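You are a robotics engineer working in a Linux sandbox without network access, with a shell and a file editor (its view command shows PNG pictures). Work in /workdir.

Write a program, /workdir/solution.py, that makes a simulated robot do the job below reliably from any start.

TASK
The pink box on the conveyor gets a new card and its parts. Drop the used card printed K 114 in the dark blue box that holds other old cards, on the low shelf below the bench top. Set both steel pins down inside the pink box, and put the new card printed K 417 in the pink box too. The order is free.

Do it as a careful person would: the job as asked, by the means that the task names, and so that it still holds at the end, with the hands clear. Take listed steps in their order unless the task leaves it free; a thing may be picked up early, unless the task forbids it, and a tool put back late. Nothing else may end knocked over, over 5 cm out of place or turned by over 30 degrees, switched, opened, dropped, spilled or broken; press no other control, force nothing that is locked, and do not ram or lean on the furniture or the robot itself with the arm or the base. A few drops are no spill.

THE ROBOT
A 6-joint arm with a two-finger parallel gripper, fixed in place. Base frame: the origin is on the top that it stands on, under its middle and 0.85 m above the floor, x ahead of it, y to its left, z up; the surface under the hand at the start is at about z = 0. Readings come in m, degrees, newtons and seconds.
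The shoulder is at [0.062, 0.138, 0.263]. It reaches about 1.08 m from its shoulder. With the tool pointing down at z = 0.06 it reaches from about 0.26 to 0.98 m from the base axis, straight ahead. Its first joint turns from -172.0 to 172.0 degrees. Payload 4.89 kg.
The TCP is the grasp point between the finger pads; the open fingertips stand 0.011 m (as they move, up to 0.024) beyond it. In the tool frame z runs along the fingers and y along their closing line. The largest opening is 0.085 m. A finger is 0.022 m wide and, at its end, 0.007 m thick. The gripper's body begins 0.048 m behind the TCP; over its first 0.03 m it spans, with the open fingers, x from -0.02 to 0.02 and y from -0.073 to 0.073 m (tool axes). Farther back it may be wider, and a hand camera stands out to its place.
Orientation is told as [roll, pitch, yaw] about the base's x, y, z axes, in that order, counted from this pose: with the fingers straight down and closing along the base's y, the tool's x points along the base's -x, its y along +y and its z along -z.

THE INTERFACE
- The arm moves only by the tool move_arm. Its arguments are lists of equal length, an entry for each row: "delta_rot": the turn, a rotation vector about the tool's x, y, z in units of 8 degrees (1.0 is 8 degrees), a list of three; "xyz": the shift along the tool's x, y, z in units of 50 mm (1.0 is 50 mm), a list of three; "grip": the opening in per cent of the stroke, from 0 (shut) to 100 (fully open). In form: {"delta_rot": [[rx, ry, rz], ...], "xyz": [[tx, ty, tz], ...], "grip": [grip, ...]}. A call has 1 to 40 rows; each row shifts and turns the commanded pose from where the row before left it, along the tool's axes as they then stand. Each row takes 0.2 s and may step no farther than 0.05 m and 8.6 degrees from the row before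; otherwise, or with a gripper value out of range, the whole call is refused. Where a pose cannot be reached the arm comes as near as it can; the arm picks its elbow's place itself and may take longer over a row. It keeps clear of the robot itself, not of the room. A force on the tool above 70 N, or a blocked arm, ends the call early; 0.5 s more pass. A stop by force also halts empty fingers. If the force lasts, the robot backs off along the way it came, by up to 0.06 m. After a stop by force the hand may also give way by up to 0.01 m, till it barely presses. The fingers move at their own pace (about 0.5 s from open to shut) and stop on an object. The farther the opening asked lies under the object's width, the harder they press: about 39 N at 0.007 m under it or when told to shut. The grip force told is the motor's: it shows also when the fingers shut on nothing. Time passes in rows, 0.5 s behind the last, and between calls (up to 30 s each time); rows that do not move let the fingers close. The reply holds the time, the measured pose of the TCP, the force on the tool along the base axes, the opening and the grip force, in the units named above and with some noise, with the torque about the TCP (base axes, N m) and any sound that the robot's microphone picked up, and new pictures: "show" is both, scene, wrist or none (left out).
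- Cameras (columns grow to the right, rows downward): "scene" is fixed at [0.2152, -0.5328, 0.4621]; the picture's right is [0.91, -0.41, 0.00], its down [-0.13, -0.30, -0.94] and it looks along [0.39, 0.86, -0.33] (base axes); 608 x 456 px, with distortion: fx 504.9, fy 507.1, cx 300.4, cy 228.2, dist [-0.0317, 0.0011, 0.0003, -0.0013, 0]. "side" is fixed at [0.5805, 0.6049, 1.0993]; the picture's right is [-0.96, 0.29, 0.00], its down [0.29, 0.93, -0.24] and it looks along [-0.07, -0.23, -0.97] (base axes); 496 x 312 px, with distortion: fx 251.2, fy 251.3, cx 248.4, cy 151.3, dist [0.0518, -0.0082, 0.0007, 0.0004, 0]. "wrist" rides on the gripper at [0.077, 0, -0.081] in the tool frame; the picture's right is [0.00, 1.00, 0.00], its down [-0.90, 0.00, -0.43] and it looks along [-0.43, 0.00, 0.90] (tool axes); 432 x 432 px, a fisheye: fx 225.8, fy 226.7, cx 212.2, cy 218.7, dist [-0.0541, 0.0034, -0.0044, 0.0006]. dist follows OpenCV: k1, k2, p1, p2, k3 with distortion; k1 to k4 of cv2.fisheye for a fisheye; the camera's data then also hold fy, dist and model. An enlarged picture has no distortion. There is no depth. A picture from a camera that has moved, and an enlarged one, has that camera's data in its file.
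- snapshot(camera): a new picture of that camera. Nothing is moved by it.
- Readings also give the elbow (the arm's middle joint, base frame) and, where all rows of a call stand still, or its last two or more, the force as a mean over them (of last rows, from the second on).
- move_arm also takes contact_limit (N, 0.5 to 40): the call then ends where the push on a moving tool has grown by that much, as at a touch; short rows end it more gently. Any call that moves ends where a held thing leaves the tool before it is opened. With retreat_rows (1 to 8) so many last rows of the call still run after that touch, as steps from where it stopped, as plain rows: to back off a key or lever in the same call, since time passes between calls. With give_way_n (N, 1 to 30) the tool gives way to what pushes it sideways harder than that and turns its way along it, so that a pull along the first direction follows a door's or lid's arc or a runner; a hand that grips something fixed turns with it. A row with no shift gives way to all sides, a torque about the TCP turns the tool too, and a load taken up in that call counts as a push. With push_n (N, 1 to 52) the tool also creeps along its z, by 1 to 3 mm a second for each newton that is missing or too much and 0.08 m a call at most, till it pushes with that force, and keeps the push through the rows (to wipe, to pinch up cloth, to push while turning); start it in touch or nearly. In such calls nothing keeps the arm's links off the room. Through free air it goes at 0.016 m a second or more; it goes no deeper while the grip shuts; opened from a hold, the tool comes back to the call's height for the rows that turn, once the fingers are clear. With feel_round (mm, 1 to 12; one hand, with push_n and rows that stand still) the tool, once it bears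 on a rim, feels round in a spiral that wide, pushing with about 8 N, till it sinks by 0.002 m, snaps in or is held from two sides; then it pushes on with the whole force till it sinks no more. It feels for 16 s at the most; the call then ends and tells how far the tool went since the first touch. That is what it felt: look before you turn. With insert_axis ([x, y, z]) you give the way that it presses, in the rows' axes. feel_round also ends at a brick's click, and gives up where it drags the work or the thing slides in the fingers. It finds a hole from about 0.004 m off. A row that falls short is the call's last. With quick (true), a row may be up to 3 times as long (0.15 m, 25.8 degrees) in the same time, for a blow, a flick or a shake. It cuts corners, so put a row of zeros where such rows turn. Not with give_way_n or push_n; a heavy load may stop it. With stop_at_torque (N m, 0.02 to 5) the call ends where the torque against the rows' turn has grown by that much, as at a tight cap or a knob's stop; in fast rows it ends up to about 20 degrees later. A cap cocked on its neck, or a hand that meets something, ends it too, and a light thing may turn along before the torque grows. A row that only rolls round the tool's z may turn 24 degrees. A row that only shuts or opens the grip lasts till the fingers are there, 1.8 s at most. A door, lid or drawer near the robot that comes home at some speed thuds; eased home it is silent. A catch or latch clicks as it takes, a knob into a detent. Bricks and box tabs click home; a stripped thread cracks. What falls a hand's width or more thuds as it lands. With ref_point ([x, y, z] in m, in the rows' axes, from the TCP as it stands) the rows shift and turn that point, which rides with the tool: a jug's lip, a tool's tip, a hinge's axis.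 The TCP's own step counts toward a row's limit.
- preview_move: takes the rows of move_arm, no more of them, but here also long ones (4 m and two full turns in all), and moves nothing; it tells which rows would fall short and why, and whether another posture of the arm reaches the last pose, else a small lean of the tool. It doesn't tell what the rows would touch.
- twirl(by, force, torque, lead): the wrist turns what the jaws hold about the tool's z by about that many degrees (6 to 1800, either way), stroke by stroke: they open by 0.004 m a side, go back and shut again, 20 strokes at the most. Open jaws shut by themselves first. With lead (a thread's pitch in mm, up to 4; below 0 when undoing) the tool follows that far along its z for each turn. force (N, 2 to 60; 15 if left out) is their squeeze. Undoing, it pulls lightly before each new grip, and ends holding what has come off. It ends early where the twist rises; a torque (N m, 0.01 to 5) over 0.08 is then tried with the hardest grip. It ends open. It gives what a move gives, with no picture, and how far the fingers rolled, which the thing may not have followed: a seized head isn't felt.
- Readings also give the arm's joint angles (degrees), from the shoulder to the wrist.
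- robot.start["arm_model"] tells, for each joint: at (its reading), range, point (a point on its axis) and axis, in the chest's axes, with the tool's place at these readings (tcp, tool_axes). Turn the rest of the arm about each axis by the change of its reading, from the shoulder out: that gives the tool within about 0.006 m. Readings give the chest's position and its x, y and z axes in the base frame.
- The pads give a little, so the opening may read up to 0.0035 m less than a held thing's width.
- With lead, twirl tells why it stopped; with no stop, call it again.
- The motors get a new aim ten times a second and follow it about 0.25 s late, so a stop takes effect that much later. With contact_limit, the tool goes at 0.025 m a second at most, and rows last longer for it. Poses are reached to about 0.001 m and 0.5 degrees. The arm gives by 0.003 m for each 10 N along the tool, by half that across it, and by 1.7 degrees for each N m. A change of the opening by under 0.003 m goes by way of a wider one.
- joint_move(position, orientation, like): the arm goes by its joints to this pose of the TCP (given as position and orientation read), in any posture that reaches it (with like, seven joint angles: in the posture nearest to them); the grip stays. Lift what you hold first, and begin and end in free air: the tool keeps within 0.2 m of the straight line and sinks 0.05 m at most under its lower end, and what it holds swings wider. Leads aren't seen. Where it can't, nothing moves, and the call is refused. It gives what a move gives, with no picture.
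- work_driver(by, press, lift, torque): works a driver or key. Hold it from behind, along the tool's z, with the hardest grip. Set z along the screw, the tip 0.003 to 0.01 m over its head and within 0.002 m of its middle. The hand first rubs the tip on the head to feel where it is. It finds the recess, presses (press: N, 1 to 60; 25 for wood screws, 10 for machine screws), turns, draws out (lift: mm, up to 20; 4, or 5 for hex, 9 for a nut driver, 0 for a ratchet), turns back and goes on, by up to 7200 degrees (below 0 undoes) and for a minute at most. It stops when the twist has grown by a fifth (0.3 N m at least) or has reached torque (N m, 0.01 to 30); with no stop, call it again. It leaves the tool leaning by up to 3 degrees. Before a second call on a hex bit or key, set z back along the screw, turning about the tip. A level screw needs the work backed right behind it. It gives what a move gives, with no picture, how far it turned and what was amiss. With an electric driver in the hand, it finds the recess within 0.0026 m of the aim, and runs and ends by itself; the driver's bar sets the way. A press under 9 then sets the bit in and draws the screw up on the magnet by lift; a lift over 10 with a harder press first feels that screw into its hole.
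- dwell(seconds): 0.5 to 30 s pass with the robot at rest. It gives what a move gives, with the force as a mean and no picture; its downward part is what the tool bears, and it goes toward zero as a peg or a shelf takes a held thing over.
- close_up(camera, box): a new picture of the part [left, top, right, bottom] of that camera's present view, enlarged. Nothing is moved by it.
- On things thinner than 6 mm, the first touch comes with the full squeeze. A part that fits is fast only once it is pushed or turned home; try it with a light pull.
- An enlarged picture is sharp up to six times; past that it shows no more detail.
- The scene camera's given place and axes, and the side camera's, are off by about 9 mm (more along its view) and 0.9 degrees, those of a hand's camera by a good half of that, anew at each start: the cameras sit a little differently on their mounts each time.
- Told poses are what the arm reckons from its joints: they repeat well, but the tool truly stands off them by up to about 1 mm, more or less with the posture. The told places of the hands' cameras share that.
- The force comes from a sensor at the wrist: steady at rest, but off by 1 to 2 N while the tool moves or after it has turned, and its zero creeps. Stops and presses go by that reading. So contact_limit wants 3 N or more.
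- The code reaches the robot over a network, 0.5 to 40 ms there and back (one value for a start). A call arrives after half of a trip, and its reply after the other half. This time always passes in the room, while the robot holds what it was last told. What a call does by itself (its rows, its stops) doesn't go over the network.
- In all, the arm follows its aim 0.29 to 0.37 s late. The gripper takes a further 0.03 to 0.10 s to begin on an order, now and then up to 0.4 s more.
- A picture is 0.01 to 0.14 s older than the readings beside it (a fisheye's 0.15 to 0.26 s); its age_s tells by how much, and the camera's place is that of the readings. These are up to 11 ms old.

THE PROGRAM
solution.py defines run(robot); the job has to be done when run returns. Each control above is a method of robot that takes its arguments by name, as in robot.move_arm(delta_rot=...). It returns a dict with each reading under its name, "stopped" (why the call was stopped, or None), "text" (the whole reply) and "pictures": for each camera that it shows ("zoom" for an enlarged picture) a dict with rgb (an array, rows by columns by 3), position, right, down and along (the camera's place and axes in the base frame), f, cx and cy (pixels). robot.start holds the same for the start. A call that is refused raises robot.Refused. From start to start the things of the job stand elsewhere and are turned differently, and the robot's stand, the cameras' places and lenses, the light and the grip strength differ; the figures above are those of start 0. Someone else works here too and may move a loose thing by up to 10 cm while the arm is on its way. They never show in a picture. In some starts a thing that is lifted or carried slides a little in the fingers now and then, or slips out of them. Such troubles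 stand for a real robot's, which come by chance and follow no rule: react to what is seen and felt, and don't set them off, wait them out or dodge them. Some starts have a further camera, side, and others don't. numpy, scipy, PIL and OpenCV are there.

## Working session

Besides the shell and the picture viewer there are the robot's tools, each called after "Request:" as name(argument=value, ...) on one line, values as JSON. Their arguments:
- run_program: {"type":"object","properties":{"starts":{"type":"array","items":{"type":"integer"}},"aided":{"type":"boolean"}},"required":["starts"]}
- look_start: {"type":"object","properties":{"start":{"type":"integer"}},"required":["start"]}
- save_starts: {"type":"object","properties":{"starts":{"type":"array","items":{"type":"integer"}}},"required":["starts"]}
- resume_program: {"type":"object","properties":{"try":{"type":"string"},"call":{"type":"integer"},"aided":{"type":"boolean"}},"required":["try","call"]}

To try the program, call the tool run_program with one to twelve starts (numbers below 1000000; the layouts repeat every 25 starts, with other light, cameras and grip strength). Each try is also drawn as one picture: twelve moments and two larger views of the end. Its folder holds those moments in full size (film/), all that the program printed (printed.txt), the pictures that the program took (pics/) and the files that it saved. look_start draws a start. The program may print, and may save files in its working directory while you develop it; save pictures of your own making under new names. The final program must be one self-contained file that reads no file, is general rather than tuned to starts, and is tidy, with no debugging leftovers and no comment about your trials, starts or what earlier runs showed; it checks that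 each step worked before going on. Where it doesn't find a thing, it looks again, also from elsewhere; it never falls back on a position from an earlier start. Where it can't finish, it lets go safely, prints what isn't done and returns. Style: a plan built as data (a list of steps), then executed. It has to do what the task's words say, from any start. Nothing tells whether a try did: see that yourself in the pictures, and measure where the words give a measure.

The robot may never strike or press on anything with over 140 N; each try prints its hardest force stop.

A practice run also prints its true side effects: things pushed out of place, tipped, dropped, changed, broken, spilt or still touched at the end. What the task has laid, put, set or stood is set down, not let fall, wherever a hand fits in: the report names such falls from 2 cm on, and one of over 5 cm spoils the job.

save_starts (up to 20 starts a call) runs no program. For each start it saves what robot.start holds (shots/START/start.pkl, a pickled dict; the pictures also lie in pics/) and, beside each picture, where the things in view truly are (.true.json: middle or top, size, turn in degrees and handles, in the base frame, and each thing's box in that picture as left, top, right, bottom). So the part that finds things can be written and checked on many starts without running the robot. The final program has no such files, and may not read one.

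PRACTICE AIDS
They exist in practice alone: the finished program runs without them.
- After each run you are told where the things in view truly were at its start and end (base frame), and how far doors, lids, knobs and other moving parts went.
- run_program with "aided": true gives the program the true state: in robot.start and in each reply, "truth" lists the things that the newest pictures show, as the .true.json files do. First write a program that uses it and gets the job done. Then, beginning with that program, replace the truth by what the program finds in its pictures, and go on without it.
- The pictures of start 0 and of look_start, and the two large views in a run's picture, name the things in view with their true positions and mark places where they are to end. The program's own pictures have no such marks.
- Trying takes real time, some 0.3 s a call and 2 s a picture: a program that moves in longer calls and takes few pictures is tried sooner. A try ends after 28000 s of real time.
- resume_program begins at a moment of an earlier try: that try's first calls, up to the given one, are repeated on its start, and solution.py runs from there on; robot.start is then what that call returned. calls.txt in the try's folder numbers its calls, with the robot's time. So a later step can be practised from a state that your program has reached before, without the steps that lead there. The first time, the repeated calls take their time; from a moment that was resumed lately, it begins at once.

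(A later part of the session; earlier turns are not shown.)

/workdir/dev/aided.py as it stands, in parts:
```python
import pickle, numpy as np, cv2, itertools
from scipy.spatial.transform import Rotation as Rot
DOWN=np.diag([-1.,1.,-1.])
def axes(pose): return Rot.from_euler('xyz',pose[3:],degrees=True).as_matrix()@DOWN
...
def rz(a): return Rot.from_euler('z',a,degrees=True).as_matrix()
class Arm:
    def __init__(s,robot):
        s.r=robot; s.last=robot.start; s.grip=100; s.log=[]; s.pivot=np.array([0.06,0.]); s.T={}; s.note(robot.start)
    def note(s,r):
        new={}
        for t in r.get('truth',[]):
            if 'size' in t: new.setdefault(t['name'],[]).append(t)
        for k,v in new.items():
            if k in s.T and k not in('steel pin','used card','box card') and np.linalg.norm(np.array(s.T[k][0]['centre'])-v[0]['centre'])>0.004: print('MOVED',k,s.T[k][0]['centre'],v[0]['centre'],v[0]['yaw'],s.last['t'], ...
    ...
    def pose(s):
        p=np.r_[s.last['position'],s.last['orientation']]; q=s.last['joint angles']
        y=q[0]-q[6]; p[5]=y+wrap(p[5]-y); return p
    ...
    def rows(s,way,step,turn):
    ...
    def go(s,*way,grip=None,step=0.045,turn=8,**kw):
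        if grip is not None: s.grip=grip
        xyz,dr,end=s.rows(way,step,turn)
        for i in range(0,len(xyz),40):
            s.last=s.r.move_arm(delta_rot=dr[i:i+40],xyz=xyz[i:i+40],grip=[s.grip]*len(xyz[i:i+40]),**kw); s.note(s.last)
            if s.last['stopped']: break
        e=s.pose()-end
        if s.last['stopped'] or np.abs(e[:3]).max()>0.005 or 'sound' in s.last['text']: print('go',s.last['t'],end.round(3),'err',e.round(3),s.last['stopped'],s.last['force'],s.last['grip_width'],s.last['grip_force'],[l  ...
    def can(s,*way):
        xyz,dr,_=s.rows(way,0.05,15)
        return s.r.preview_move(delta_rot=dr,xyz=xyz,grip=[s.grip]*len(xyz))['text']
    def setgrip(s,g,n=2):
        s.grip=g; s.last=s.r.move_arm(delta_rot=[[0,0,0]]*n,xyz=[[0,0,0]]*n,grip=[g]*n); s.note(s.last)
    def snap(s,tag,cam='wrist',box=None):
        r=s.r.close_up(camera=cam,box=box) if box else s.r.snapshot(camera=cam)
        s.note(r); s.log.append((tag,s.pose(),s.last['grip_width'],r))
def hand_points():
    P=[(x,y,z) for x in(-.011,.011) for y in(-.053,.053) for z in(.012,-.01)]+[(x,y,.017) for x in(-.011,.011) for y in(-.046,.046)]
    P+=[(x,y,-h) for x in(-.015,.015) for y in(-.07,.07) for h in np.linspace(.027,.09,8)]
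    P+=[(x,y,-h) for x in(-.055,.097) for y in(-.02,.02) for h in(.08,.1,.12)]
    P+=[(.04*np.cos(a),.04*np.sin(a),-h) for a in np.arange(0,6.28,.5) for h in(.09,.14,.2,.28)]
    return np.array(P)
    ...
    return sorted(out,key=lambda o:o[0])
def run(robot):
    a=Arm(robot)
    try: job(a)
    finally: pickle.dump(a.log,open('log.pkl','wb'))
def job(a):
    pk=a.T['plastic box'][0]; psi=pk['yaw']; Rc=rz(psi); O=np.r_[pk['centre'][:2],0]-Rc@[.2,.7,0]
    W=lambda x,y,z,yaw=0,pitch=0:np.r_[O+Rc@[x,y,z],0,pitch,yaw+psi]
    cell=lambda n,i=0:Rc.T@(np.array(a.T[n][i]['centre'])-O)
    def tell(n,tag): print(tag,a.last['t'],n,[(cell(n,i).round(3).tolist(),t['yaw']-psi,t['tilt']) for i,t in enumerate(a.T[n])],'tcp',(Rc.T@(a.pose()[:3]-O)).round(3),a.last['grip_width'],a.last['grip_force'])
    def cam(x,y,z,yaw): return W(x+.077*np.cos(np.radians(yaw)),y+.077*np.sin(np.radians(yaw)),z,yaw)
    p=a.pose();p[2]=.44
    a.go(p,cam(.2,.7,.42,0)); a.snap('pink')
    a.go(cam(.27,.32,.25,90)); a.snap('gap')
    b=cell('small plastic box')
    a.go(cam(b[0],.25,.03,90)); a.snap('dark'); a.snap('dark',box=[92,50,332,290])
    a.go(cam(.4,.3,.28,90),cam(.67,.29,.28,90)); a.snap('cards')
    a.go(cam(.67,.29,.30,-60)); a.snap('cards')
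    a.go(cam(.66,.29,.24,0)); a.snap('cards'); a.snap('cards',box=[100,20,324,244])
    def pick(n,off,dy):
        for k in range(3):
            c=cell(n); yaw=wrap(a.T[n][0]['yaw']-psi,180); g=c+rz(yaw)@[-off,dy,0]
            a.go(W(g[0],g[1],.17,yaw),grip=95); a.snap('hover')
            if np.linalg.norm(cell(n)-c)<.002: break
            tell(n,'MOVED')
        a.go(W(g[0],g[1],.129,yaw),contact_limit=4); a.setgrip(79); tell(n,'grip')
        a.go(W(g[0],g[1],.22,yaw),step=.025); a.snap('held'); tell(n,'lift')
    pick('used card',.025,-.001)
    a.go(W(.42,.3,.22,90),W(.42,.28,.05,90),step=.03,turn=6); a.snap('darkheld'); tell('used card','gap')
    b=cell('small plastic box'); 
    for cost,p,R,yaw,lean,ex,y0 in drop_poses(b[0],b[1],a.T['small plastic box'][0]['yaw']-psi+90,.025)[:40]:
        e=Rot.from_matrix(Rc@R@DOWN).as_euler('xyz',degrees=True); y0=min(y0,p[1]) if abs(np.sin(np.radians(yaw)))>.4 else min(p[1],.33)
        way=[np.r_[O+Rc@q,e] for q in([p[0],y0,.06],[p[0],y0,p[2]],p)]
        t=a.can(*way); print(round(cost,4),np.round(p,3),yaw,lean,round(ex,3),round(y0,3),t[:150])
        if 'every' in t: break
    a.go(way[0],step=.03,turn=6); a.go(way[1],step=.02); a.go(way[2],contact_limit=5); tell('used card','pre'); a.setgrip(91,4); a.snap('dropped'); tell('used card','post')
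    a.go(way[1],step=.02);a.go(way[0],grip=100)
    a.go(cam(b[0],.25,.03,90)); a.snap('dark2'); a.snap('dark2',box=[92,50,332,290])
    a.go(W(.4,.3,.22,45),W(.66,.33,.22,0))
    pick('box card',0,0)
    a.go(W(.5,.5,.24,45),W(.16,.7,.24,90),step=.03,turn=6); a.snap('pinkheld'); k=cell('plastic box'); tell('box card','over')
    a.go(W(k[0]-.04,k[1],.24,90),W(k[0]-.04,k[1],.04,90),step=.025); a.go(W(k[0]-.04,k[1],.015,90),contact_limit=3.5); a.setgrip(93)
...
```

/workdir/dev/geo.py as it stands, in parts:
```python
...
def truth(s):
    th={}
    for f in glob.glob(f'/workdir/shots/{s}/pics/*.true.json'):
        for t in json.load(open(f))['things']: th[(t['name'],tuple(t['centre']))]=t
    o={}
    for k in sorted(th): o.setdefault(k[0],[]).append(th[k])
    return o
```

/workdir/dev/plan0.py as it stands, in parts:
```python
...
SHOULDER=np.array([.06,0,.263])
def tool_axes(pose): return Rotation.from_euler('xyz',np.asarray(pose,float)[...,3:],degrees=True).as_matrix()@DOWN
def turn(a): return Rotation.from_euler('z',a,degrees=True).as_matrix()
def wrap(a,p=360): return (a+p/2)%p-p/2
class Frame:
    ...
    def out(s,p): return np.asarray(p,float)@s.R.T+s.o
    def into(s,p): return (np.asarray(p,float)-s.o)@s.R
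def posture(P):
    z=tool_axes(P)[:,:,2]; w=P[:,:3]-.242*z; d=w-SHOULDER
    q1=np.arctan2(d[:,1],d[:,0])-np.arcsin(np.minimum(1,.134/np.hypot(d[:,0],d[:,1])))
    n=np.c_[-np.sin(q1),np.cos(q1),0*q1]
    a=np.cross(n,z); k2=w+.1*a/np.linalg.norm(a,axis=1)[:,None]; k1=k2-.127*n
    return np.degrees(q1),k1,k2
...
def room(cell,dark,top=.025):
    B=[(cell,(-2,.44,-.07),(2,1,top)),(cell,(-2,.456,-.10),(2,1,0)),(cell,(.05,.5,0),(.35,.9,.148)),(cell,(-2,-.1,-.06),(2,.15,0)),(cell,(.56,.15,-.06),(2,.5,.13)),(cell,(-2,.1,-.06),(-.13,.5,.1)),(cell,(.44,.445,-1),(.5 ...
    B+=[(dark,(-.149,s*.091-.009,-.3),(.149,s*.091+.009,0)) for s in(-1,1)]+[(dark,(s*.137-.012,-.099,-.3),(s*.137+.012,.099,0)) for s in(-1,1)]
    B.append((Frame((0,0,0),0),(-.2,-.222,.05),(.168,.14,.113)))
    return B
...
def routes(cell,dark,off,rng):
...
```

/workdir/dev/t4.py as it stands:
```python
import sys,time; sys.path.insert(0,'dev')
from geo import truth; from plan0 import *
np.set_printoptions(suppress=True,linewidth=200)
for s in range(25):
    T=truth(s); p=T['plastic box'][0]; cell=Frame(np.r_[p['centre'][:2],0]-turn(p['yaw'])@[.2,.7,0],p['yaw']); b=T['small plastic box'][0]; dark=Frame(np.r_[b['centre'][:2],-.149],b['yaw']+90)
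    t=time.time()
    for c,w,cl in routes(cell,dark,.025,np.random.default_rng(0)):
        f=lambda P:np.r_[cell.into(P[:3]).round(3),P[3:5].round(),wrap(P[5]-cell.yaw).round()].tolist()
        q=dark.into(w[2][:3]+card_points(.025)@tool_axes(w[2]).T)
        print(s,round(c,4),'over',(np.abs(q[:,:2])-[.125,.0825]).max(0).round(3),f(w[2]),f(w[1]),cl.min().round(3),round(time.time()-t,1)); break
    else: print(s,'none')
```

```bash
cd /workdir && cat > dev/t6.py <<'E'
import sys,time,pickle; sys.path.insert(0,'dev')
from geo import truth; from plan0 import *
np.set_printoptions(suppress=True,linewidth=200,precision=3)
for s in range(25):
    T=truth(s); p=T['plastic box'][0]; cell=Frame(np.r_[p['centre'][:2],0]-turn(p['yaw'])@[.2,.7,0],p['yaw']); b=T['small plastic box'][0]; dark=Frame(np.r_[b['centre'][:2],-.149],b['yaw']+90)
    st=pickle.load(open(f'shots/{s}/start.pkl','rb'))
    P=np.array([np.r_[cell.out(q),0,0,cell.yaw] for q in([.645,.245,.129],[.67,.245,.129])])
    q1,k1,k2=posture(P)
    print(s,cell.yaw,'piv',cell.into(SHOULDER)[:2],'dark',cell.into(dark.o)[:2],wrap(dark.yaw-cell.yaw,180),'tcp',cell.into(st['position']),'k1',np.linalg.norm(k1-SHOULDER,axis=1),(q1-cell.yaw).round(),'pins',[np.linalg.norm(np.array(t['centre'][:2])-SHOULDER[:2]).round(2) for t in T['steel pin']],'scene',cell.into(st['pictures']['scene']['position']))
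print(st['arm_model'])
E
python dev/t6.py; cat runs/008_start8/printed.txt | cut -c1-220 | head -60
```

```text
0 0.0 piv [0.06 0.  ] dark [0.315 0.419] -61.0 tcp [0.567 0.128 0.358] k1 [0.531 0.554] [11. 10.] pins [np.float64(0.81), np.float64(0.86)] scene [ 0.215 -0.533  0.462]
1 -45.0 piv [0.043 0.042] dark [0.312 0.414] 81.0 tcp [0.196 0.565 0.417] k1 [0.532 0.556] [6. 6.] pins [np.float64(0.83), np.float64(0.88)] scene [ 0.396 -0.617  0.318]
2 -45.0 piv [0.043 0.042] dark [0.283 0.423] -59.0 tcp [0.233 0.514 0.429] k1 [0.532 0.556] [6. 6.] pins [np.float64(0.83), np.float64(0.88)] scene [ 0.957 -0.398  0.384]
3 -45.0 piv [0.043 0.042] dark [0.329 0.395] -44.0 tcp [0.562 0.116 0.426] k1 [0.532 0.556] [6. 6.] pins [np.float64(0.83), np.float64(0.88)] scene [ 0.845 -0.454  0.49 ]
4 -90.0 piv [0.1  0.06] dark [0.252 0.364] 9.0 tcp [0.661 0.012 0.362] k1 [0.472 0.496] [5. 5.] pins [np.float64(0.82), np.float64(0.77)] scene [ 1.08  -0.308  0.45 ]
5 0.0 piv [0.06 0.  ] dark [0.334 0.418] -67.0 tcp [0.433 0.16  0.404] k1 [0.531 0.554] [11. 10.] pins [np.float64(0.82), np.float64(0.87)] scene [ 0.897 -0.405  0.339]
6 -90.0 piv [0.15 0.11] dark [0.229 0.437] 39.0 tcp [0.436 0.455 0.371] k1 [0.41  0.434] [0. 0.] pins [np.float64(0.77), np.float64(0.72)] scene [ 1.068 -1.198  0.398]
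7 -45.0 piv [0.443 0.093] dark [0.26  0.404] 81.0 tcp [0.455 0.489 0.465] k1 [0.158 0.176] [5. 5.] pins [np.float64(0.43), np.float64(0.48)] scene [-0.749  0.631  0.663]
8 -45.0 piv [0.043 0.042] dark [0.278 0.427] 2.0 tcp [0.487 0.007 0.422] k1 [0.532 0.556] [6. 6.] pins [np.float64(0.87), np.float64(0.92)] scene [ 1.068 -0.253  0.464]
9 -90.0 piv [0.05 0.11] dark [0.287 0.433] -55.0 tcp [0.572 0.079 0.455] k1 [0.507 0.531] [0. 0.] pins [np.float64(0.87), np.float64(0.82)] scene [ 0.602 -0.516  0.472]
10 -45.0 piv [0.043 0.042] dark [0.264 0.363] 22.0 tcp [ 0.458 -0.076  0.39 ] k1 [0.532 0.556] [6. 6.] pins [np.float64(0.83), np.float64(0.88)] scene [ 0.996 -1.297  0.411]
11 0.0 piv [0.06 0.  ] dark [0.219 0.331] -12.0 tcp [0.545 0.184 0.448] k1 [0.531 0.554] [11. 10.] pins [np.float64(0.82), np.float64(0.87)] scene [ 1.164 -0.243  0.39 ]
12 0.0 piv [0.06 0.  ] dark [0.338 0.359] -86.0 tcp [0.482 0.195 0.43 ] k1 [0.531 0.554] [11. 10.] pins [np.float64(0.81), np.float64(0.86)] scene [ 0.482 -0.602  0.339]
13 0.0 piv [0.06 0.  ] dark [0.251 0.326] -1.0 tcp [0.276 0.363 0.398] k1 [0.531 0.554] [11. 10.] pins [np.float64(0.81), np.float64(0.86)] scene [ 0.973 -1.733  0.666]
14 0.0 piv [0.06 0.  ] dark [0.235 0.421] 39.0 tcp [0.432 0.325 0.429] k1 [0.531 0.554] [11. 10.] pins [np.float64(0.82), np.float64(0.87)] scene [ 1.007 -1.194  0.364]
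15 0.0 piv [0.06 0.  ] dark [0.293 0.381] 13.0 tcp [0.114 0.491 0.367] k1 [0.531 0.554] [11. 10.] pins [np.float64(0.81), np.float64(0.86)] scene [ 1.125 -0.27   0.467]
16 -45.0 piv [0.043 0.042] dark [0.315 0.404] -64.0 tcp [0.556 0.205 0.41 ] k1 [0.532 0.556] [6. 6.] pins [np.float64(0.83), np.float64(0.88)] scene [ 1.075 -1.255  0.387]
17 -90.0 piv [0.35 0.06] dark [0.223 0.392] -4.0 tcp [0.323 0.614 0.417] k1 [0.246 0.267] [9. 9.] pins [np.float64(0.57), np.float64(0.52)] scene [-0.789  0.473  0.586]
18 -90.0 piv [0.2  0.06] dark [0.299 0.338] -2.0 tcp [0.463 0.431 0.4  ] k1 [0.379 0.402] [6. 6.] pins [np.float64(0.73), np.float64(0.68)] scene [ 0.904 -0.343  0.471]
19 0.0 piv [0.06 0.  ] dark [0.196 0.396] 40.0 tcp [0.377 0.252 0.434] k1 [0.531 0.554] [11. 10.] pins [np.float64(0.82), np.float64(0.87)] scene [ 0.334 -1.324  0.359]
20 -45.0 piv [0.043 0.042] dark [0.295 0.363] 28.0 tcp [0.171 0.518 0.397] k1 [0.532 0.556] [6. 6.] pins [np.float64(0.83), np.float64(0.88)] scene [ 0.774 -0.528  0.494]
21 -90.0 piv [0.25 0.06] dark [0.199 0.358] 17.0 tcp [0.422 0.54  0.391] k1 [0.333 0.356] [7. 7.] pins [np.float64(0.67), np.float64(0.62)] scene [ 1.127 -0.26   0.479]
22 -45.0 piv [0.043 0.042] dark [0.232 0.35 ] -1.0 tcp [0.128 0.438 0.435] k1 [0.532 0.556] [6. 6.] pins [np.float64(0.83), np.float64(0.88)] scene [ 0.98  -0.716  0.586]
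23 -45.0 piv [0.393 0.093] dark [0.195 0.343] 18.0 tcp [0.771 0.205 0.424] k1 [0.195 0.215] [4. 4.] pins [np.float64(0.48), np.float64(0.53)] scene [ 1.229 -0.216  0.479]
24 -90.0 piv [0.2  0.06] dark [0.225 0.376] 88.0 tcp [0.175 0.491 0.389] k1 [0.379 0.402] [6. 6.] pins [np.float64(0.72), np.float64(0.67)] scene [ 0.943 -1.213  0.385]
{'at': [-14.73, -10.65, 0.0, 107.93, 97.24, 90.0, -14.73], 'range': [[-170.0, 170.0], [-95.0, 112.0], [0.0, 0.0], [2.0, 164.0], [-66.0, 273.0], [-170.0, 170.0], [-175.0, 175.0]], 'point': [[0.06, 0.0, 0.0], [0.0951, 0.1335, 0.0], [0.0951, 0.1335, 0.0], [-0.0142, 0.0267, 0.4177], [0.3619, -0.0721, 0.368], [0.3942, 0.0507, 0.368], [0.4908, 0.0253, 0.2679]], 'axis': [[0.0, 0.0, 1.0], [0.2543, 0.9671, 0.0], [0.0, 0.0, 0.0], [0.2543, 0.9671, 0.0], [-0.2543, -0.9671, 0.0], [-0.9671, 0.2543, 0.0007], [-0.0007, 0.0001, -1.0]], 'slides': [False, False, False, False, False, False, False], 'tcp': [0.4907, 0.0253, 0.1259], 'tool_axes': [[-1.0, 0.0, 0.0007], [0.0, 1.0, 0.0001], [-0.0007, 0.0001, -1.0]]}
grip 27.6 used card [([0.67, 0.245, 0.131], 0.0, 1)] tcp [0.645 0.245 0.129] 0.0679 3.9
lift 29.5 used card [([0.671, 0.245, 0.221], 0.0, 0)] tcp [0.646 0.244 0.219] 0.0679 3.6
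gap 34.9 used card [([0.421, 0.305, 0.05], 90.0, 1), ([0.276, 0.387, -0.293], 2.0, 0), ([0.28, 0.405, -0.292], 6.0, 0), ([0.275, 0.451, -0.293], -5.0, 0)] tcp [0.42 0.28 0.05] 0.0679 3.5
0.0198 [ 0.25   0.372 -0.1  ] 7.0 20 0.009 0.33 would fall short: row 11, 12 (row 11: the arm would meet the robot's body; short by 0.007 m and 0.0 degrees; another posture of the arm reaches the la
0.0198 [ 0.254  0.372 -0.1  ] 12.0 20 0.016 0.33 would fall short: row 11 (row 11: the arm would meet the robot's body; short by 0.04 m and 0.0 degrees; another posture of the arm reaches the last po
0.0202 [ 0.254  0.373 -0.1  ] 2.0 20 0.003 0.33 would fall short: row 12 (row 12: the arm would meet the robot's body; short by 0.043 m and 0.0 degrees; another posture of the arm reaches the last p
0.0203 [ 0.254  0.372 -0.1  ] 17.0 20 0.021 0.33 would fall short: row 11 (row 11: the arm would meet the robot's body; short by 0.041 m and 0.0 degrees; another posture of the arm reaches the last p
0.0204 [ 0.25   0.372 -0.08 ] 7.0 20 0.009 0.33 would fall short: row 11 (row 11: the arm would meet the robot's body; short by 0.032 m and 0.0 degrees; another posture of the arm reaches the last p
0.0205 [ 0.302  0.373 -0.1  ] 177.0 20 0.011 0.33 every row is in reach
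pre 45.6 used card [([0.278, 0.375, -0.103], 178.0, 20), ([0.276, 0.387, -0.293], 2.0, 0), ([0.28, 0.405, -0.292], 6.0, 0), ([0.275, 0.451, -0.293], -5.0, 0)] tcp [ 0.302  0.373 -0.1  ] 0.0679 3.5
post 47.4 used card [([0.276, 0.404, -0.292], 181.0, 0), ([0.276, 0.387, -0.293], 2.0, 0), ([0.28, 0.405, -0.292], 6.0, 0), ([0.275, 0.451, -0.293], -5.0, 0)] tcp [ 0.302  0.373 -0.1  ] 0.078 0.1
grip 63.5 box card [([0.67, 0.33, 0.131], 0.0, 0)] tcp [0.67  0.33  0.128] 0.0679 3.1
lift 65.4 box card [([0.671, 0.331, 0.221], 0.0, 0)] tcp [0.67 0.33 0.22] 0.0679 3.4
over 71.0 box card [([0.161, 0.702, 0.238], 90.0, 1)] tcp [0.161 0.701 0.237] 0.0679 3.5
go 75.8 [6.08e-01 3.82e-01 1.50e-02 0.00e+00 0.00e+00 4.50e+01] err [-0.    -0.     0.005  0.     0.1   -0.2  ] stopped in row 1: the force on the tool changed by as much as was asked; the commanded pose now lies on the 
laid 79.2 box card [([0.16, 0.701, 0.004], 90.0, 0)] tcp [0.161 0.7   0.24 ] 0.0788 0.1
grip 91.9 steel pin [([0.899, 0.205, 0.027], 47.0, 0), ([0.949, 0.203, 0.027], 52.0, 0)] tcp [0.949 0.202 0.045] 0.0196 38.6
lift 93.6 steel pin [([0.899, 0.205, 0.027], 47.0, 0), ([0.95, 0.202, 0.102], 52.0, 0)] tcp [0.95  0.202 0.12 ] 0.0196 39.0
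over 100.6 steel pin [([0.899, 0.205, 0.027], 47.0, 0), ([0.254, 0.699, 0.225], 52.0, 1)] tcp [0.254 0.697 0.243] 0.0196 38.2
go 105.2 [ 7.1e-01  3.5e-01  3.5e-02  0.0e+00 -1.5e+01 -4.5e+01] err [ 0.    -0.001  0.01   0.    -0.3   -0.2  ] stopped in row 1: the force on the tool changed by as much as was asked; the commanded pose now lies on the
set 106.5 steel pin [([0.899, 0.205, 0.027], 47.0, 0), ([0.256, 0.75, 0.027], 52.0, 0)] tcp [0.256 0.75  0.045] 0.0388 0.1
grip 121.0 steel pin [([0.899, 0.206, 0.027], 47.0, 1), ([0.256, 0.75, 0.027], 52.0, 0)] tcp [0.899 0.206 0.046] 0.0192 38.8
lift 122.7 steel pin [([0.898, 0.206, 0.101], 46.0, 1), ([0.256, 0.75, 0.027], 52.0, 0)] tcp [0.898 0.206 0.119] 0.0192 38.7
over 129.5 steel pin [([0.253, 0.698, 0.223], 46.0, 1), ([0.256, 0.75, 0.027], 52.0, 0)] tcp [0.254 0.697 0.241] 0.0192 39.4
go 134.0 [ 6.4e-01  2.8e-01  3.5e-02  0.0e+00 -1.5e+01 -4.5e+01] err [ 0.     0.001  0.01  -0.1    0.     0.2  ] stopped in row 1: the force on the tool changed by as much as was asked; the commanded pose now lies on the
set 135.3 steel pin [([0.254, 0.651, 0.027], 46.0, 0), ([0.256, 0.75, 0.027], 52.0, 0)] tcp [0.255 0.65  0.046] 0.0385 0.2
```

```bash
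cd /workdir && python - <<'E'
import re
s=open('dev/plan0.py').read()
s=s.replace("B+=[(dark,(-.149,s*.091-.009,-.3),(.149,s*.091+.009,0)) for s in(-1,1)]+[(dark,(s*.137-.012,-.099,-.3),(s*.137+.012,.099,0)) for s in(-1,1)]","B.append((dark,(-.149,-.1,-.3),(.149,.1,0)))")
open('dev/plan0.py','w').write(s)
E
python dev/t4.py
```

```text
0 0.0029 over [-0.016 -0.024] [0.308, 0.382, -0.116, -7.0, 0.0, 119.0] [0.279, 0.29, -0.116, -3.0, 0.0, 138.0] 0.001 2.0
1 0.0049 over [-0.009 -0.023] [0.328, 0.376, -0.121, 0.0, -2.0, 81.0] [0.388, 0.274, -0.119, 0.0, -1.0, 47.0] 0.001 1.7
2 0.004 over [-0.013 -0.023] [0.279, 0.383, -0.115, -8.0, 0.0, 122.0] [0.286, 0.301, -0.115, -5.0, 0.0, 145.0] 0.001 1.8
3 0.0004 over [-0.02  -0.037] [0.341, 0.371, -0.12, -1.0, -0.0, 136.0] [0.338, 0.303, -0.084, -1.0, -0.0, 170.0] 0.006 1.8
4 0.0012 over [-0.02  -0.044] [0.228, 0.357, -0.071, -1.0, 1.0, 9.0] [0.292, 0.333, -0.039, -0.0, 1.0, -0.0] 0.004 1.8
5 0.004 over [-0.013 -0.023] [0.325, 0.379, -0.116, -7.0, -0.0, 113.0] [0.296, 0.288, -0.116, -3.0, -0.0, 133.0] 0.001 1.7
6 0.021 over [0.013 0.005] [0.212, 0.366, -0.078, 15.0, 18.0, 47.0] [0.345, 0.327, -0.073, 9.0, 12.0, 21.0] 0.002 1.9
7 0.0042 over [-0.008 -0.031] [0.254, 0.371, -0.115, -8.0, 0.0, 88.0] [0.147, 0.279, -0.115, -3.0, 0.0, 83.0] 0.001 1.7
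8 0.0156 over [-0.017 -0.005] [0.254, 0.382, -0.102, 28.0, -0.0, 7.0] [0.259, 0.327, -0.071, 6.0, -0.0, 8.0] 0.004 1.9
9 0.0225 over [0.031 0.011] [0.308, 0.363, -0.11, 15.0, 3.0, 96.0] [0.402, 0.288, -0.11, 10.0, 2.0, 81.0] 0.002 1.7
10 0.0001 over [-0.02  -0.046] [0.24, 0.354, -0.12, 0.0, 0.0, 22.0] [0.244, 0.325, -0.072, 0.0, 0.0, 14.0] 0.008 1.9
11 0.0001 over [-0.02  -0.046] [0.243, 0.326, -0.12, -0.0, 0.0, 168.0] [0.253, 0.311, -0.073, -0.0, 0.0, 176.0] 0.007 1.7
12 0.0001 over [-0.02  -0.046] [0.34, 0.334, -0.121, -0.0, -0.0, 94.0] [0.34, 0.276, -0.092, -0.0, -0.0, 95.0] 0.002 1.8
13 0.0001 over [-0.02  -0.046] [0.226, 0.326, -0.121, -0.0, 0.0, -1.0] [0.267, 0.31, -0.077, -0.0, 0.0, -2.0] 0.007 1.5
14 0.0076 over [-0.003 -0.005] [0.222, 0.38, -0.117, 5.0, -1.0, 53.0] [0.28, 0.309, -0.117, 1.0, -0.0, 40.0] 0.001 1.6
15 0.0006 over [-0.02 -0.03] [0.272, 0.359, -0.12, 1.0, 0.0, 13.0] [0.262, 0.3, -0.071, 0.0, 0.0, 10.0] 0.007 1.3
16 0.0004 over [-0.02 -0.04] [0.32, 0.379, -0.12, -1.0, -2.0, 116.0] [0.379, 0.277, -0.118, -0.0, -1.0, 83.0] 0.001 1.5
17 0.003 over [-0.02  -0.024] [0.245, 0.366, -0.099, -11.0, 12.0, 176.0] [0.18, 0.33, -0.077, -7.0, 8.0, 163.0] 0.004 1.9
18 0.0012 over [-0.02  -0.046] [0.274, 0.339, -0.073, -4.0, 1.0, -2.0] [0.4, 0.299, -0.033, -4.0, 1.0, -8.0] 0.003 1.9
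19 0.0006 over [-0.02  -0.032] [0.186, 0.369, -0.12, 1.0, -0.0, 40.0] [0.286, 0.313, -0.076, 1.0, -0.0, 20.0] 0.007 1.8
20 0.0001 over [-0.02  -0.046] [0.273, 0.352, -0.121, -0.0, 0.0, 28.0] [0.276, 0.322, -0.072, -0.0, 0.0, 20.0] 0.007 1.8
21 0.0002 over [-0.02  -0.046] [0.175, 0.351, -0.12, -2.0, 0.0, 17.0] [0.033, 0.329, -0.07, -2.0, 0.0, 22.0] 0.007 1.6
22 0.0001 over [-0.02  -0.046] [0.257, 0.35, -0.121, 0.0, 0.0, 179.0] [0.252, 0.32, -0.074, 0.0, 0.0, -179.0] 0.007 1.9
23 0.0005 over [-0.02  -0.046] [0.171, 0.335, -0.117, -4.0, -3.0, 18.0] [0.141, 0.333, -0.081, -4.0, -3.0, 18.0] 0.006 1.9
24 0.0004 over [-0.02  -0.046] [0.224, 0.351, -0.117, -0.0, 7.0, 88.0] [-0.005, 0.286, -0.1, -0.0, 7.0, 80.0] -0.001 2.5
```

```bash
cd /workdir && python - <<'E'
plan=open('dev/plan0.py').read()
old=open('dev/aided.py').read()
arm=old[old.index('class Arm'):old.index('def hand_points')].replace('axes(','tool_axes(').replace('Rot.','Rotation.')
job='''
def run(robot):
    a=Arm(robot)
    try: job(a)
    finally: pickle.dump(a.log,open('log.pkl','wb'))
def job(a):
    a.log.append(('start',a.pose(),.085,a.r.start))
    if 'plastic box' not in a.T: a.snap('s','side')
    pk=a.T['plastic box'][0]; psi=pk['yaw']; C=Frame(np.r_[pk['centre'][:2],0]-turn(psi)@[.2,.7,0],psi)
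    W=lambda x,y,z,yaw=0,pitch=0:np.r_[C.out([x,y,z]),0,pitch,yaw+psi]
    cell=lambda n,i=0:C.into(a.T[n][i]['centre'])
    def tell(n,tag): print(tag,a.last['t'],n,[(cell(n,i).round(3).tolist(),t['yaw']-psi,t['tilt']) for i,t in enumerate(a.T[n])][:2],'tcp',C.into(a.pose()[:3]).round(3),a.last['grip_width'],a.last['grip_force'])
    def cam(x,y,z,yaw): return W(x+.077*np.cos(np.radians(yaw)),y+.077*np.sin(np.radians(yaw)),z,yaw)
    def path(t):
        p=a.pose(); t=np.array(t,float); q=a.q1(t); t[5]=q+wrap(t[5]-q); z=max(p[2],t[2],.24)
        if np.linalg.norm((p-t)[:2])<.12: return [t]
        A=p.copy();A[2]=z;B=t.copy();B[2]=z; way=[A]
        for u in np.linspace(0,1,7)[1:-1]:
            m=A+(B-A)*u; d=m[:2]-a.pivot; r=np.linalg.norm(d); m[:2]=a.pivot+d/r*np.clip(r,.33,.62); way.append(m)
        return way+[B,t]
    def travel(*cands,**kw):
        for t in cands:
            w=path(t); txt=a.can(*w)
            if 'every' in txt: a.go(*w,**kw); return t
            print('no',C.into(t[:3]).round(3),t[5]-psi,txt[:120])
        raise SystemExit('unreachable')
    p=a.pose();p[2]=.44; a.go(p)
    travel(cam(.2,.7,.44,90),cam(.2,.65,.44,90)); a.snap('pink')
    d=W(.2,.7,0)[:2]-a.pivot; b0=np.degrees(np.arctan2(d[1],d[0]))
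    for k in(1,2,3):
        b=b0-28*k; a.go(np.r_[SHOULDER[:2]+turn(b)[:2,0]*.62,.46,0,0,b]); a.snap('survey')
    travel(cam(.67,.29,.28,80),cam(.70,.29,.3,80)); a.snap('cards'); a.snap('cards',box=[100,20,324,244])
    travel(cam(.67,.29,.28,-80),cam(.72,.33,.30,-80)); a.snap('cards'); a.snap('cards',box=[100,20,324,244])
    travel(cam(.66,.29,.26,0)); a.snap('cards'); a.snap('cards',box=[100,20,324,244])
    travel(*[cam(.25+dx,.30,.28,90) for dx in(0,.06,-.06,.12)]); a.snap('gap'); a.snap('gap',box=[92,10,332,250])
    b=cell('small plastic box')
    def lookdark(tag):
        b=cell('small plastic box')
        travel(*[cam(b[0]+dx,.26,.08,90) for dx in(0,.05,-.05,.1,-.1,.15,-.15)]); a.snap(tag); a.snap(tag,box=[92,50,332,290])
    lookdark('dark')
    def pick(n,offs,dy):
        for k in range(3):
            c=cell(n); yaw=wrap(a.T[n][0]['yaw']-psi,180)
            for off in offs:
                g=c+turn(yaw)@[-off,dy,0]
                if np.linalg.norm(posture(W(g[0],g[1],c[2],yaw)[None])[1]-SHOULDER)>.172: break
            travel(W(g[0],g[1],c[2]+.06,yaw),grip=95); a.snap('hover'); a.snap('hover',box=[92,30,332,270])
            if np.linalg.norm(cell(n)-c)<.002: break
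            tell(n,'MOVED')
        a.go(W(g[0],g[1],c[2]+.03,yaw)); a.snap('low')
        a.go(W(g[0],g[1],c[2]+.004,yaw),contact_limit=4); a.setgrip(79); tell(n,'grip')
        a.go(W(g[0],g[1],.22,yaw),step=.025); a.snap('held'); tell(n,'lift'); return off
    a.snap('s','side')
    off=pick('used card',(.025,.012,0,-.012),-.001)
    travel(W(.33,.33,.24,45),W(.25,.36,.24,45),step=.03,turn=6); a.snap('darkheld'); tell('used card','gap')
    b=a.T['small plastic box'][0]; dark=Frame(np.r_[b['centre'][:2],-.149],b['yaw']+90)
    for cost,way,cl in routes(C,dark,off,np.random.default_rng(0)):
        t=a.can(*way); print(round(cost,4),t[:150])
        if 'every' in t: break
    a.go(way[0],step=.03,turn=6); a.go(way[1],step=.02); a.snap('entry'); a.go(way[2],contact_limit=5); tell('used card','pre'); a.setgrip(91,4); a.snap('dropped'); tell('used card','post')
    a.go(way[1],step=.02);a.go(way[0],grip=100)
    lookdark('dark2'); a.snap('s','side')
    pick('box card',(0,),0)
    travel(W(.16,.7,.24,90),step=.03,turn=6); a.snap('pinkheld'); k=cell('plastic box'); tell('box card','over')
    a.go(W(k[0]-.04,k[1],.24,90),W(k[0]-.04,k[1],.04,90),step=.025); a.go(W(k[0]-.04,k[1],.015,90),contact_limit=3.5); a.setgrip(93)
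    a.go(W(k[0]-.04,k[1],.24,90)); a.snap('laid'); tell('box card','laid')
    for j in range(2):
        a.snap('s','side')
        def left(): return sorted([cell('steel pin',i) for i in range(len(a.T['steel pin'])) if cell('steel pin',i)[1]<.45],key=lambda c:-c[0])[0]
        c=left()
        travel(*[W(c[0]+dx,c[1],.24,0,pt) for dx,pt in((.04,0),(0,-10),(-.05,-15),(-.1,-15))],grip=100); a.snap('tray')
        if j==0: a.snap('tray',box=[112,60,312,260])
        for k in range(3):
            c=left(); far=np.linalg.norm(W(*c)[:2]-a.pivot)>.87; pitch=-15 if far else 0
            a.go(W(c[0],c[1],.11,0,pitch)); a.snap('pins'); a.snap('pins',box=[122,110,302,290])
            if np.linalg.norm(left()-c)<.002: break
            tell('steel pin','MOVED')
        a.go(W(c[0],c[1]+.001,.085,0,pitch),grip=35)
        a.go(W(c[0],c[1]+.001,.045,0,pitch),contact_limit=4); a.setgrip(0); tell('steel pin','grip')
        a.go(W(c[0],c[1],.12,0,pitch),step=.025); a.snap('pinheld'); tell('steel pin','lift')
        a.go(W(c[0]-.12,c[1],.22,0,pitch))
        travel(W(.255,.7,.24,0,pitch),step=.035); a.snap('pinkpin'); tell('steel pin','over'); k=cell('plastic box')
        x,y=k[0]+.055,k[1]+(.05 if j==0 else -.05)
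        a.go(W(x,y,.22,0,pitch),W(x,y,.07,0,pitch),step=.03); a.go(W(x,y,.035,0,pitch),contact_limit=4); a.setgrip(45); tell('steel pin','set')
        a.go(W(x,y,.25,0,pitch))
    a.go(cam(.2,.68,.25,90),grip=100); a.snap('end'); a.snap('end',box=[100,20,324,244])
'''
arm=arm.replace("xyz,dr,_=s.rows(way,0.05,15)","xyz,dr,_=s.rows(way,0.06,15)").replace("s.last['stopped'],s.last['force']","(s.last['stopped'] or '')[:70],s.last['force']")
arm=arm.replace("        r=s.r.close_up","        if cam=='side' and 'side' not in s.r.start['pictures']: cam='scene'\n        r=s.r.close_up")
open('dev/aided2.py','w').write('import pickle\n'+plan+arm+job)
E
cp dev/aided2.py solution.py; python -c "import solution"; df -h /workdir | tail -1
```

```text
/dev/vda        252G  1.7G   80G   2% /
```

Request:
run_program(starts=[106,109,107], aided=true)

```text
start 106: the program ran to its end; ended at 149 s after 126 calls; force stops 0; side effects: none; picture: runs/010_start106/film.png
truly, at the start (base frame, m): used card middle [0.195, -0.52, 0.125], turned -90.0 degrees; small plastic box middle [0.387, -0.079, -0.223], turned -141.0 degrees; steel pin middle [0.122, -0.718, 0.027], turned -43.0 degrees; plastic box middle [0.65, -0.05, 0.074], turned -90.0 degrees; steel pin middle [0.119, -0.768, 0.027], turned -38.0 degrees; box card middle [0.28, -0.52, 0.125], turned -90.0 degrees; right card clip middle [0.562, -0.195, 0.06], turned to -0.0 degrees (shut 0.0, open 12.0)
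truly, at the end (base frame, m): used card middle [0.355, -0.089, -0.292], turned -52.0 degrees; small plastic box middle [0.387, -0.079, -0.223], turned -141.0 degrees; steel pin middle [0.599, -0.105, 0.027], turned -44.0 degrees; plastic box middle [0.65, -0.05, 0.074], turned -90.0 degrees; steel pin middle [0.7, -0.105, 0.027], turned -39.0 degrees; box card middle [0.65, -0.01, 0.004], turned 0.0 degrees; right card clip middle [0.562, -0.195, 0.06], turned to -0.0 degrees (shut 0.0, open 12.0); conveyor roller middle [0.655, -0.189, -0.025], turned to 0.0 degrees (shut 0.0, open 360.0); clamp jaw middle [0.957, 0.01, 0.068], slid to 0.0 (shut 0.0, open 0.04); conveyor roller middle [0.655, -0.245, -0.025], turned to 0.0 degrees (shut 0.0, open 360.0); conveyor roller middle [0.655, -0.301, -0.025], turned to 0.0 degrees (shut 0.0, open 360.0); conveyor roller middle [0.655, 0.203, -0.025], turned to 0.0 degrees (shut 0.0, open 360.0); conveyor roller middle [0.655, -0.355, -0.025], turned to 0.0 degrees (shut 0.0, open 360.0); conveyor roller middle [0.655, 0.259, -0.025], turned to 0.0 degrees (shut 0.0, open 360.0)
truly, parts that move: right card clip turns from 0 (shut) to 12 (open) degrees: -0 at the start, -0 to -0 on the way, -0 at the end; clamp jaw slides from 0 (shut) to 40 (open) mm: 0 at the start, 0 to 0 on the way, 0 at the end; conveyor roller turns from 0 (shut) to 360 (open) degrees: 0 at the start, 0 to 0 on the way, 0 at the end; conveyor roller turns from 0 (shut) to 360 (open) degrees: 0 at the start, 0 to 0 on the way, 0 at the end; conveyor roller turns from 0 (shut) to 360 (open) degrees: 0 at the start, 0 to 0 on the way, 0 at the end; conveyor roller turns from 0 (shut) to 360 (open) degrees: 0 at the start, 0 to 0 on the way, 0 at the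 end; conveyor roller turns from 0 (shut) to 360 (open) degrees: 0 at the start, 0 to 0 on the way, 0 at the end; conveyor roller turns from 0 (shut) to 360 (open) degrees: 0 at the start, 0 to 0 on the way, 0 at the end
 ([0.246, 0.42, -0.292], 212.0, 0)] tcp [ 0.212  0.366 -0.078] 0.078 0.0
no [0.229 0.337 0.08 ] 90.0 would fall short: row 10, 11 (row 10: the arm would meet the robot's body; short by 0.039 m and 0.0 degrees; another pos
no [0.279 0.337 0.08 ] 90.0 would fall short: row 6, 7 (row 6: the arm would meet the robot's body; short by 0.009 m and 4.0 degrees; no clear postu
no [0.179 0.337 0.08 ] 90.0 would fall short: row 9, 10, 11 (row 9: the arm would meet the robot's body; short by 0.012 m and 0.0 degrees; another p
grip 73.0 box card [([0.67, 0.33, 0.131], 0.0, 1)] tcp [0.67  0.33  0.129] 0.0684 3.3
lift 74.8 box card [([0.67, 0.33, 0.219], 0.0, 1)] tcp [0.67 0.33 0.22] 0.0684 3.5
over 80.3 box card [([0.159, 0.699, 0.24], 90.0, 1)] tcp [0.16  0.699 0.241] 0.0684 4.2
go 84.8 [ 0.65  -0.01   0.015  0.     0.     0.   ] err [ 0.    -0.     0.006  0.    -0.1   -0.2  ] stopped in row 1: the force on the tool changed by as much as was aske [-0.1, -0.3, 0.9] 0.0684 3.6 []
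laid 88.0 box card [([0.16, 0.7, 0.004], 90.0, 0)] tcp [0.16  0.701 0.239] 0.0792 0.1
grip 100.2 steel pin [([0.868, 0.172, 0.027], 47.0, 0), ([0.918, 0.17, 0.027], 52.0, 0)] tcp [0.918 0.17  0.046] 0.0196 37.2
lift 101.8 steel pin [([0.868, 0.172, 0.027], 47.0, 0), ([0.918, 0.17, 0.102], 51.0, 1)] tcp [0.918 0.169 0.12 ] 0.0196 36.6
over 109.2 steel pin [([0.868, 0.172, 0.027], 47.0, 0), ([0.255, 0.701, 0.223], 52.0, 1)] tcp [0.255 0.7   0.242] 0.0196 36.9
go 113.6 [ 7.00e-01 -1.05e-01  3.50e-02  0.00e+00  0.00e+00 -9.00e+01] err [ 0.    0.    0.01  0.    0.   -0.1 ] stopped in row 1: the force on the tool changed by as much as was aske [-0.5, 0.0, 0.9] 0.0196 36.9 []
set 114.8 steel pin [([0.868, 0.172, 0.027], 47.0, 0), ([0.255, 0.75, 0.027], 51.0, 0)] tcp [0.255 0.75  0.045] 0.0388 0.1
grip 128.5 steel pin [([0.868, 0.173, 0.027], 46.0, 0), ([0.255, 0.75, 0.027], 51.0, 0)] tcp [0.868 0.173 0.045] 0.0192 36.5
lift 130.3 steel pin [([0.869, 0.172, 0.102], 46.0, 0), ([0.255, 0.75, 0.027], 51.0, 0)] tcp [0.869 0.171 0.12 ] 0.0192 36.7
over 137.6 steel pin [([0.252, 0.699, 0.219], 46.0, 0), ([0.255, 0.75, 0.027], 51.0, 0)] tcp [0.252 0.699 0.237] 0.0192 36.5
go 141.9 [ 6.00e-01 -1.05e-01  3.50e-02  0.00e+00  0.00e+00 -9.00e+01] err [-0.001 -0.     0.01   0.     0.2    0.   ] stopped in row 1: the force on the tool changed by as much as was aske [1.0, 0.1, 0.6] 0.0192 37.0 []
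set 143.1 steel pin [([0.255, 0.649, 0.027], 46.0, 0), ([0.255, 0.75, 0.027], 51.0, 0)] tcp [0.255 0.649 0.045] 0.0384 0.1

start 109: the program ran to its end; ended at 151 s after 121 calls; force stops 0; side effects: none; picture: runs/010_start109/film.png
truly, at the start (base frame, m): used card middle [0.195, -0.62, 0.125], turned -90.0 degrees; small plastic box middle [0.383, -0.237, -0.223], turned -55.0 degrees; steel pin middle [0.084, -0.818, 0.027], turned -43.0 degrees; plastic box middle [0.65, -0.15, 0.074], turned -90.0 degrees; steel pin middle [0.081, -0.868, 0.027], turned -38.0 degrees; box card middle [0.28, -0.62, 0.125], turned -90.0 degrees; right card clip middle [0.562, -0.295, 0.06], turned to -0.0 degrees (shut 0.0, open 12.0)
truly, at the end (base frame, m): used card middle [0.368, -0.236, -0.286], turned 11.0 degrees; small plastic box middle [0.383, -0.237, -0.223], turned -55.0 degrees; steel pin middle [0.6, -0.205, 0.027], turned -44.0 degrees; plastic box middle [0.65, -0.15, 0.074], turned -90.0 degrees; steel pin middle [0.7, -0.206, 0.027], turned -39.0 degrees; box card middle [0.651, -0.11, 0.004], turned 0.0 degrees; right card clip middle [0.562, -0.295, 0.06], turned to -0.0 degrees (shut 0.0, open 12.0); conveyor roller middle [0.655, -0.289, -0.025], turned to 0.0 degrees (shut 0.0, open 360.0); clamp jaw middle [0.957, -0.091, 0.068], slid to 0.0 (shut 0.0, open 0.04); conveyor roller middle [0.655, -0.345, -0.025], turned to 0.0 degrees (shut 0.0, open 360.0); conveyor roller middle [0.655, 0.047, -0.025], turned to 0.0 degrees (shut 0.0, open 360.0); conveyor roller middle [0.655, -0.401, -0.025], turned to 0.0 degrees (shut 0.0, open 360.0); conveyor roller middle [0.655, 0.103, -0.025], turned to 0.0 degrees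 (shut 0.0, open 360.0); conveyor roller middle [0.655, -0.455, -0.025], turned to 0.0 degrees (shut 0.0, open 360.0); conveyor roller middle [0.655, 0.159, -0.025], turned to 0.0 degrees (shut 0.0, open 360.0)
truly, parts that move: right card clip turns from 0 (shut) to 12 (open) degrees: -0 at the start, -0 to -0 on the way, -0 at the end; clamp jaw slides from 0 (shut) to 40 (open) mm: 0 at the start, 0 to 0 on the way, 0 at the end; conveyor roller turns from 0 (shut) to 360 (open) degrees: 0 at the start, 0 to 0 on the way, 0 at the end; conveyor roller turns from 0 (shut) to 360 (open) degrees: 0 at the start, 0 to 0 on the way, 0 at the end; conveyor roller turns from 0 (shut) to 360 (open) degrees: 0 at the start, 0 to 0 on the way, 0 at the end; conveyor roller turns from 0 (shut) to 360 (open) degrees: 0 at the start, 0 to 0 on the way, 0 at the end; conveyor roller turns from 0 (shut) to 360 (open) degrees: 0 at the start, 0 to 0 on the way, 0 at the end; conveyor roller turns from 0 (shut) to 360 (open) degrees: 0 at the start, 0 to 0 on the way, 0 at the end
1 used card [([0.348, 0.347, 0.241], 45.0, 1)] tcp [0.33  0.329 0.24 ] 0.0689 3.6
0.0225 every row is in reach
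pre 57.4 used card [([0.306, 0.388, -0.116], 96.0, 15), ([0.27, 0.419, -0.292], -51.0, 0)] tcp [ 0.309  0.363 -0.11 ] 0.0689 3.3
post 59.0 used card [([0.286, 0.418, -0.286], 101.0, 1), ([0.27, 0.419, -0.292], -51.0, 0)] tcp [ 0.308  0.363 -0.11 ] 0.0776 0.1
grip 74.8 box card [([0.67, 0.33, 0.131], 0.0, 1)] tcp [0.67  0.33  0.129] 0.0689 3.4
lift 76.6 box card [([0.671, 0.33, 0.218], 0.0, 1)] tcp [0.67 0.33 0.22] 0.0689 3.4
over 82.1 box card [([0.16, 0.702, 0.238], 90.0, 1)] tcp [0.16  0.701 0.239] 0.0689 3.2
go 86.7 [ 0.65  -0.11   0.015  0.     0.     0.   ] err [-0.    -0.001  0.006  0.     0.1    0.3  ] stopped in row 1: the force on the tool changed by as much as was aske [-0.2, -0.7, 1.7] 0.0692 3.5 []
laid 90.0 box card [([0.16, 0.701, 0.004], 90.0, 0)] tcp [0.16 0.7  0.24] 0.0787 0.2
no [0.958 0.131 0.24 ] 0.0 would fall short: row 20 (row 20: joint 3 at its end (1 is at the shoulder); short by 0.012 m and 1.0 degrees; no clear 
grip 101.7 steel pin [([0.868, 0.134, 0.027], 47.0, 0), ([0.918, 0.132, 0.027], 52.0, 0)] tcp [0.918 0.132 0.045] 0.0196 22.5
lift 103.4 steel pin [([0.868, 0.134, 0.027], 47.0, 0), ([0.919, 0.131, 0.101], 52.0, 1)] tcp [0.918 0.131 0.12 ] 0.0196 22.6
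over 111.1 steel pin [([0.868, 0.134, 0.027], 47.0, 0), ([0.257, 0.701, 0.221], 52.0, 1)] tcp [0.256 0.701 0.239] 0.0196 22.7
go 115.5 [ 7.00e-01 -2.05e-01  3.50e-02  0.00e+00  0.00e+00 -9.00e+01] err [ 0.    0.    0.01  0.   -0.3  -0.4 ] stopped in row 1: the force on the tool changed by as much as was aske [0.2, -0.4, 0.7] 0.0196 23.0 []
set 116.8 steel pin [([0.868, 0.134, 0.027], 47.0, 0), ([0.256, 0.75, 0.027], 51.0, 0)] tcp [0.255 0.75  0.045] 0.0381 0.0
grip 130.6 steel pin [([0.868, 0.135, 0.027], 46.0, 0), ([0.256, 0.75, 0.027], 51.0, 0)] tcp [0.868 0.135 0.045] 0.0193 23.1
lift 132.4 steel pin [([0.867, 0.135, 0.102], 46.0, 0), ([0.256, 0.75, 0.027], 51.0, 0)] tcp [0.868 0.134 0.12 ] 0.0193 22.4
over 139.9 steel pin [([0.254, 0.699, 0.225], 46.0, 0), ([0.256, 0.75, 0.027], 51.0, 0)] tcp [0.255 0.699 0.243] 0.0193 22.7
go 144.4 [ 6.00e-01 -2.05e-01  3.50e-02  0.00e+00  0.00e+00 -9.00e+01] err [ 0.    -0.001  0.01   0.2   -0.3    0.   ] stopped in row 1: the force on the tool changed by as much as was aske [0.0, 0.1, -0.2] 0.0193 23.1 []
set 145.7 steel pin [([0.255, 0.65, 0.027], 46.0, 0), ([0.256, 0.75, 0.027], 51.0, 0)] tcp [0.256 0.65  0.045] 0.0389 0.0

start 107: the program crashed; ended at 23 s after 26 calls; force stops 0; side effects: none; picture: runs/010_start107/film.png
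truly, at the start (base frame, m): used card middle [0.329, -0.053, 0.125], turned -45.0 degrees; small plastic box middle [0.151, 0.349, -0.223], turned -54.0 degrees; steel pin middle [0.365, -0.297, 0.027], turned 2.0 degrees; plastic box middle [0.318, 0.601, 0.074], turned -45.0 degrees; steel pin middle [0.398, -0.335, 0.027], turned 7.0 degrees; box card middle [0.389, 0.007, 0.125], turned -45.0 degrees; right card clip middle [0.359, 0.436, 0.06], turned to -0.0 degrees (shut 0.0, open 12.0); conveyor roller middle [0.46, 0.467, -0.025], turned to 0.0 degrees (shut 0.0, open 360.0); conveyor roller middle [0.42, 0.506, -0.025], turned to 0.0 degrees (shut 0.0, open 360.0); conveyor roller middle [0.499, 0.427, -0.025], turned to 0.0 degrees (shut 0.0, open 360.0)
truly, at the end (base frame, m): used card middle [0.329, -0.053, 0.125], turned -45.0 degrees; small plastic box middle [0.151, 0.349, -0.223], turned -54.0 degrees; steel pin middle [0.365, -0.297, 0.027], turned 2.0 degrees; plastic box middle [0.318, 0.601, 0.074], turned -45.0 degrees; steel pin middle [0.398, -0.335, 0.027], turned 7.0 degrees; box card middle [0.389, 0.007, 0.125], turned -45.0 degrees; parts bin middle [0.344, -0.026, 0.063], turned -45.0 degrees; parts tray middle [0.42, -0.315, 0.018], turned -45.0 degrees; ink pad middle [0.599, -0.261, 0.006], turned -45.0 degrees; rubber stamp middle [0.607, -0.347, 0.039], turned 35.0 degrees
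truly, parts that move: right card clip turns from 0 (shut) to 12 (open) degrees: -0 at the start, -0 to -0 on the way, -0 at the end; conveyor roller turns from 0 (shut) to 360 (open) degrees: 0 at the start, 0 to 0 on the way, 0 at the end; conveyor roller turns from 0 (shut) to 360 (open) degrees: 0 at the start, 0 to 0 on the way, 0 at the end; conveyor roller turns from 0 (shut) to 360 (open) degrees: 0 at the start, 0 to 0 on the way, 0 at the end; clamp jaw slides from 0 (shut) to 40 (open) mm: 0 at the start, 0 to 0 on the way, 0 at the end
no [0.25  0.377 0.28 ] 90.0 would fall short: row 9, 10, 11, 12 (row 9: the arm would meet the robot's body; short by 0.018 m and 3.0 degrees; no cl
no [0.31  0.377 0.28 ] 90.0 would fall short: row 9, 10, 11 (row 9: the arm would meet the robot's body; short by 0.018 m and 3.0 degrees; no clear 
no [0.19  0.377 0.28 ] 90.0 would fall short: row 9, 10, 11, 12, 13 (row 9: the arm would meet the robot's body; short by 0.024 m and 3.0 degrees; a
no [0.37  0.377 0.28 ] 90.0 would fall short: row 10 (row 10: the arm would meet the robot's body; short by 0.012 m and 2.0 degrees; no clear postur
unreachable
```

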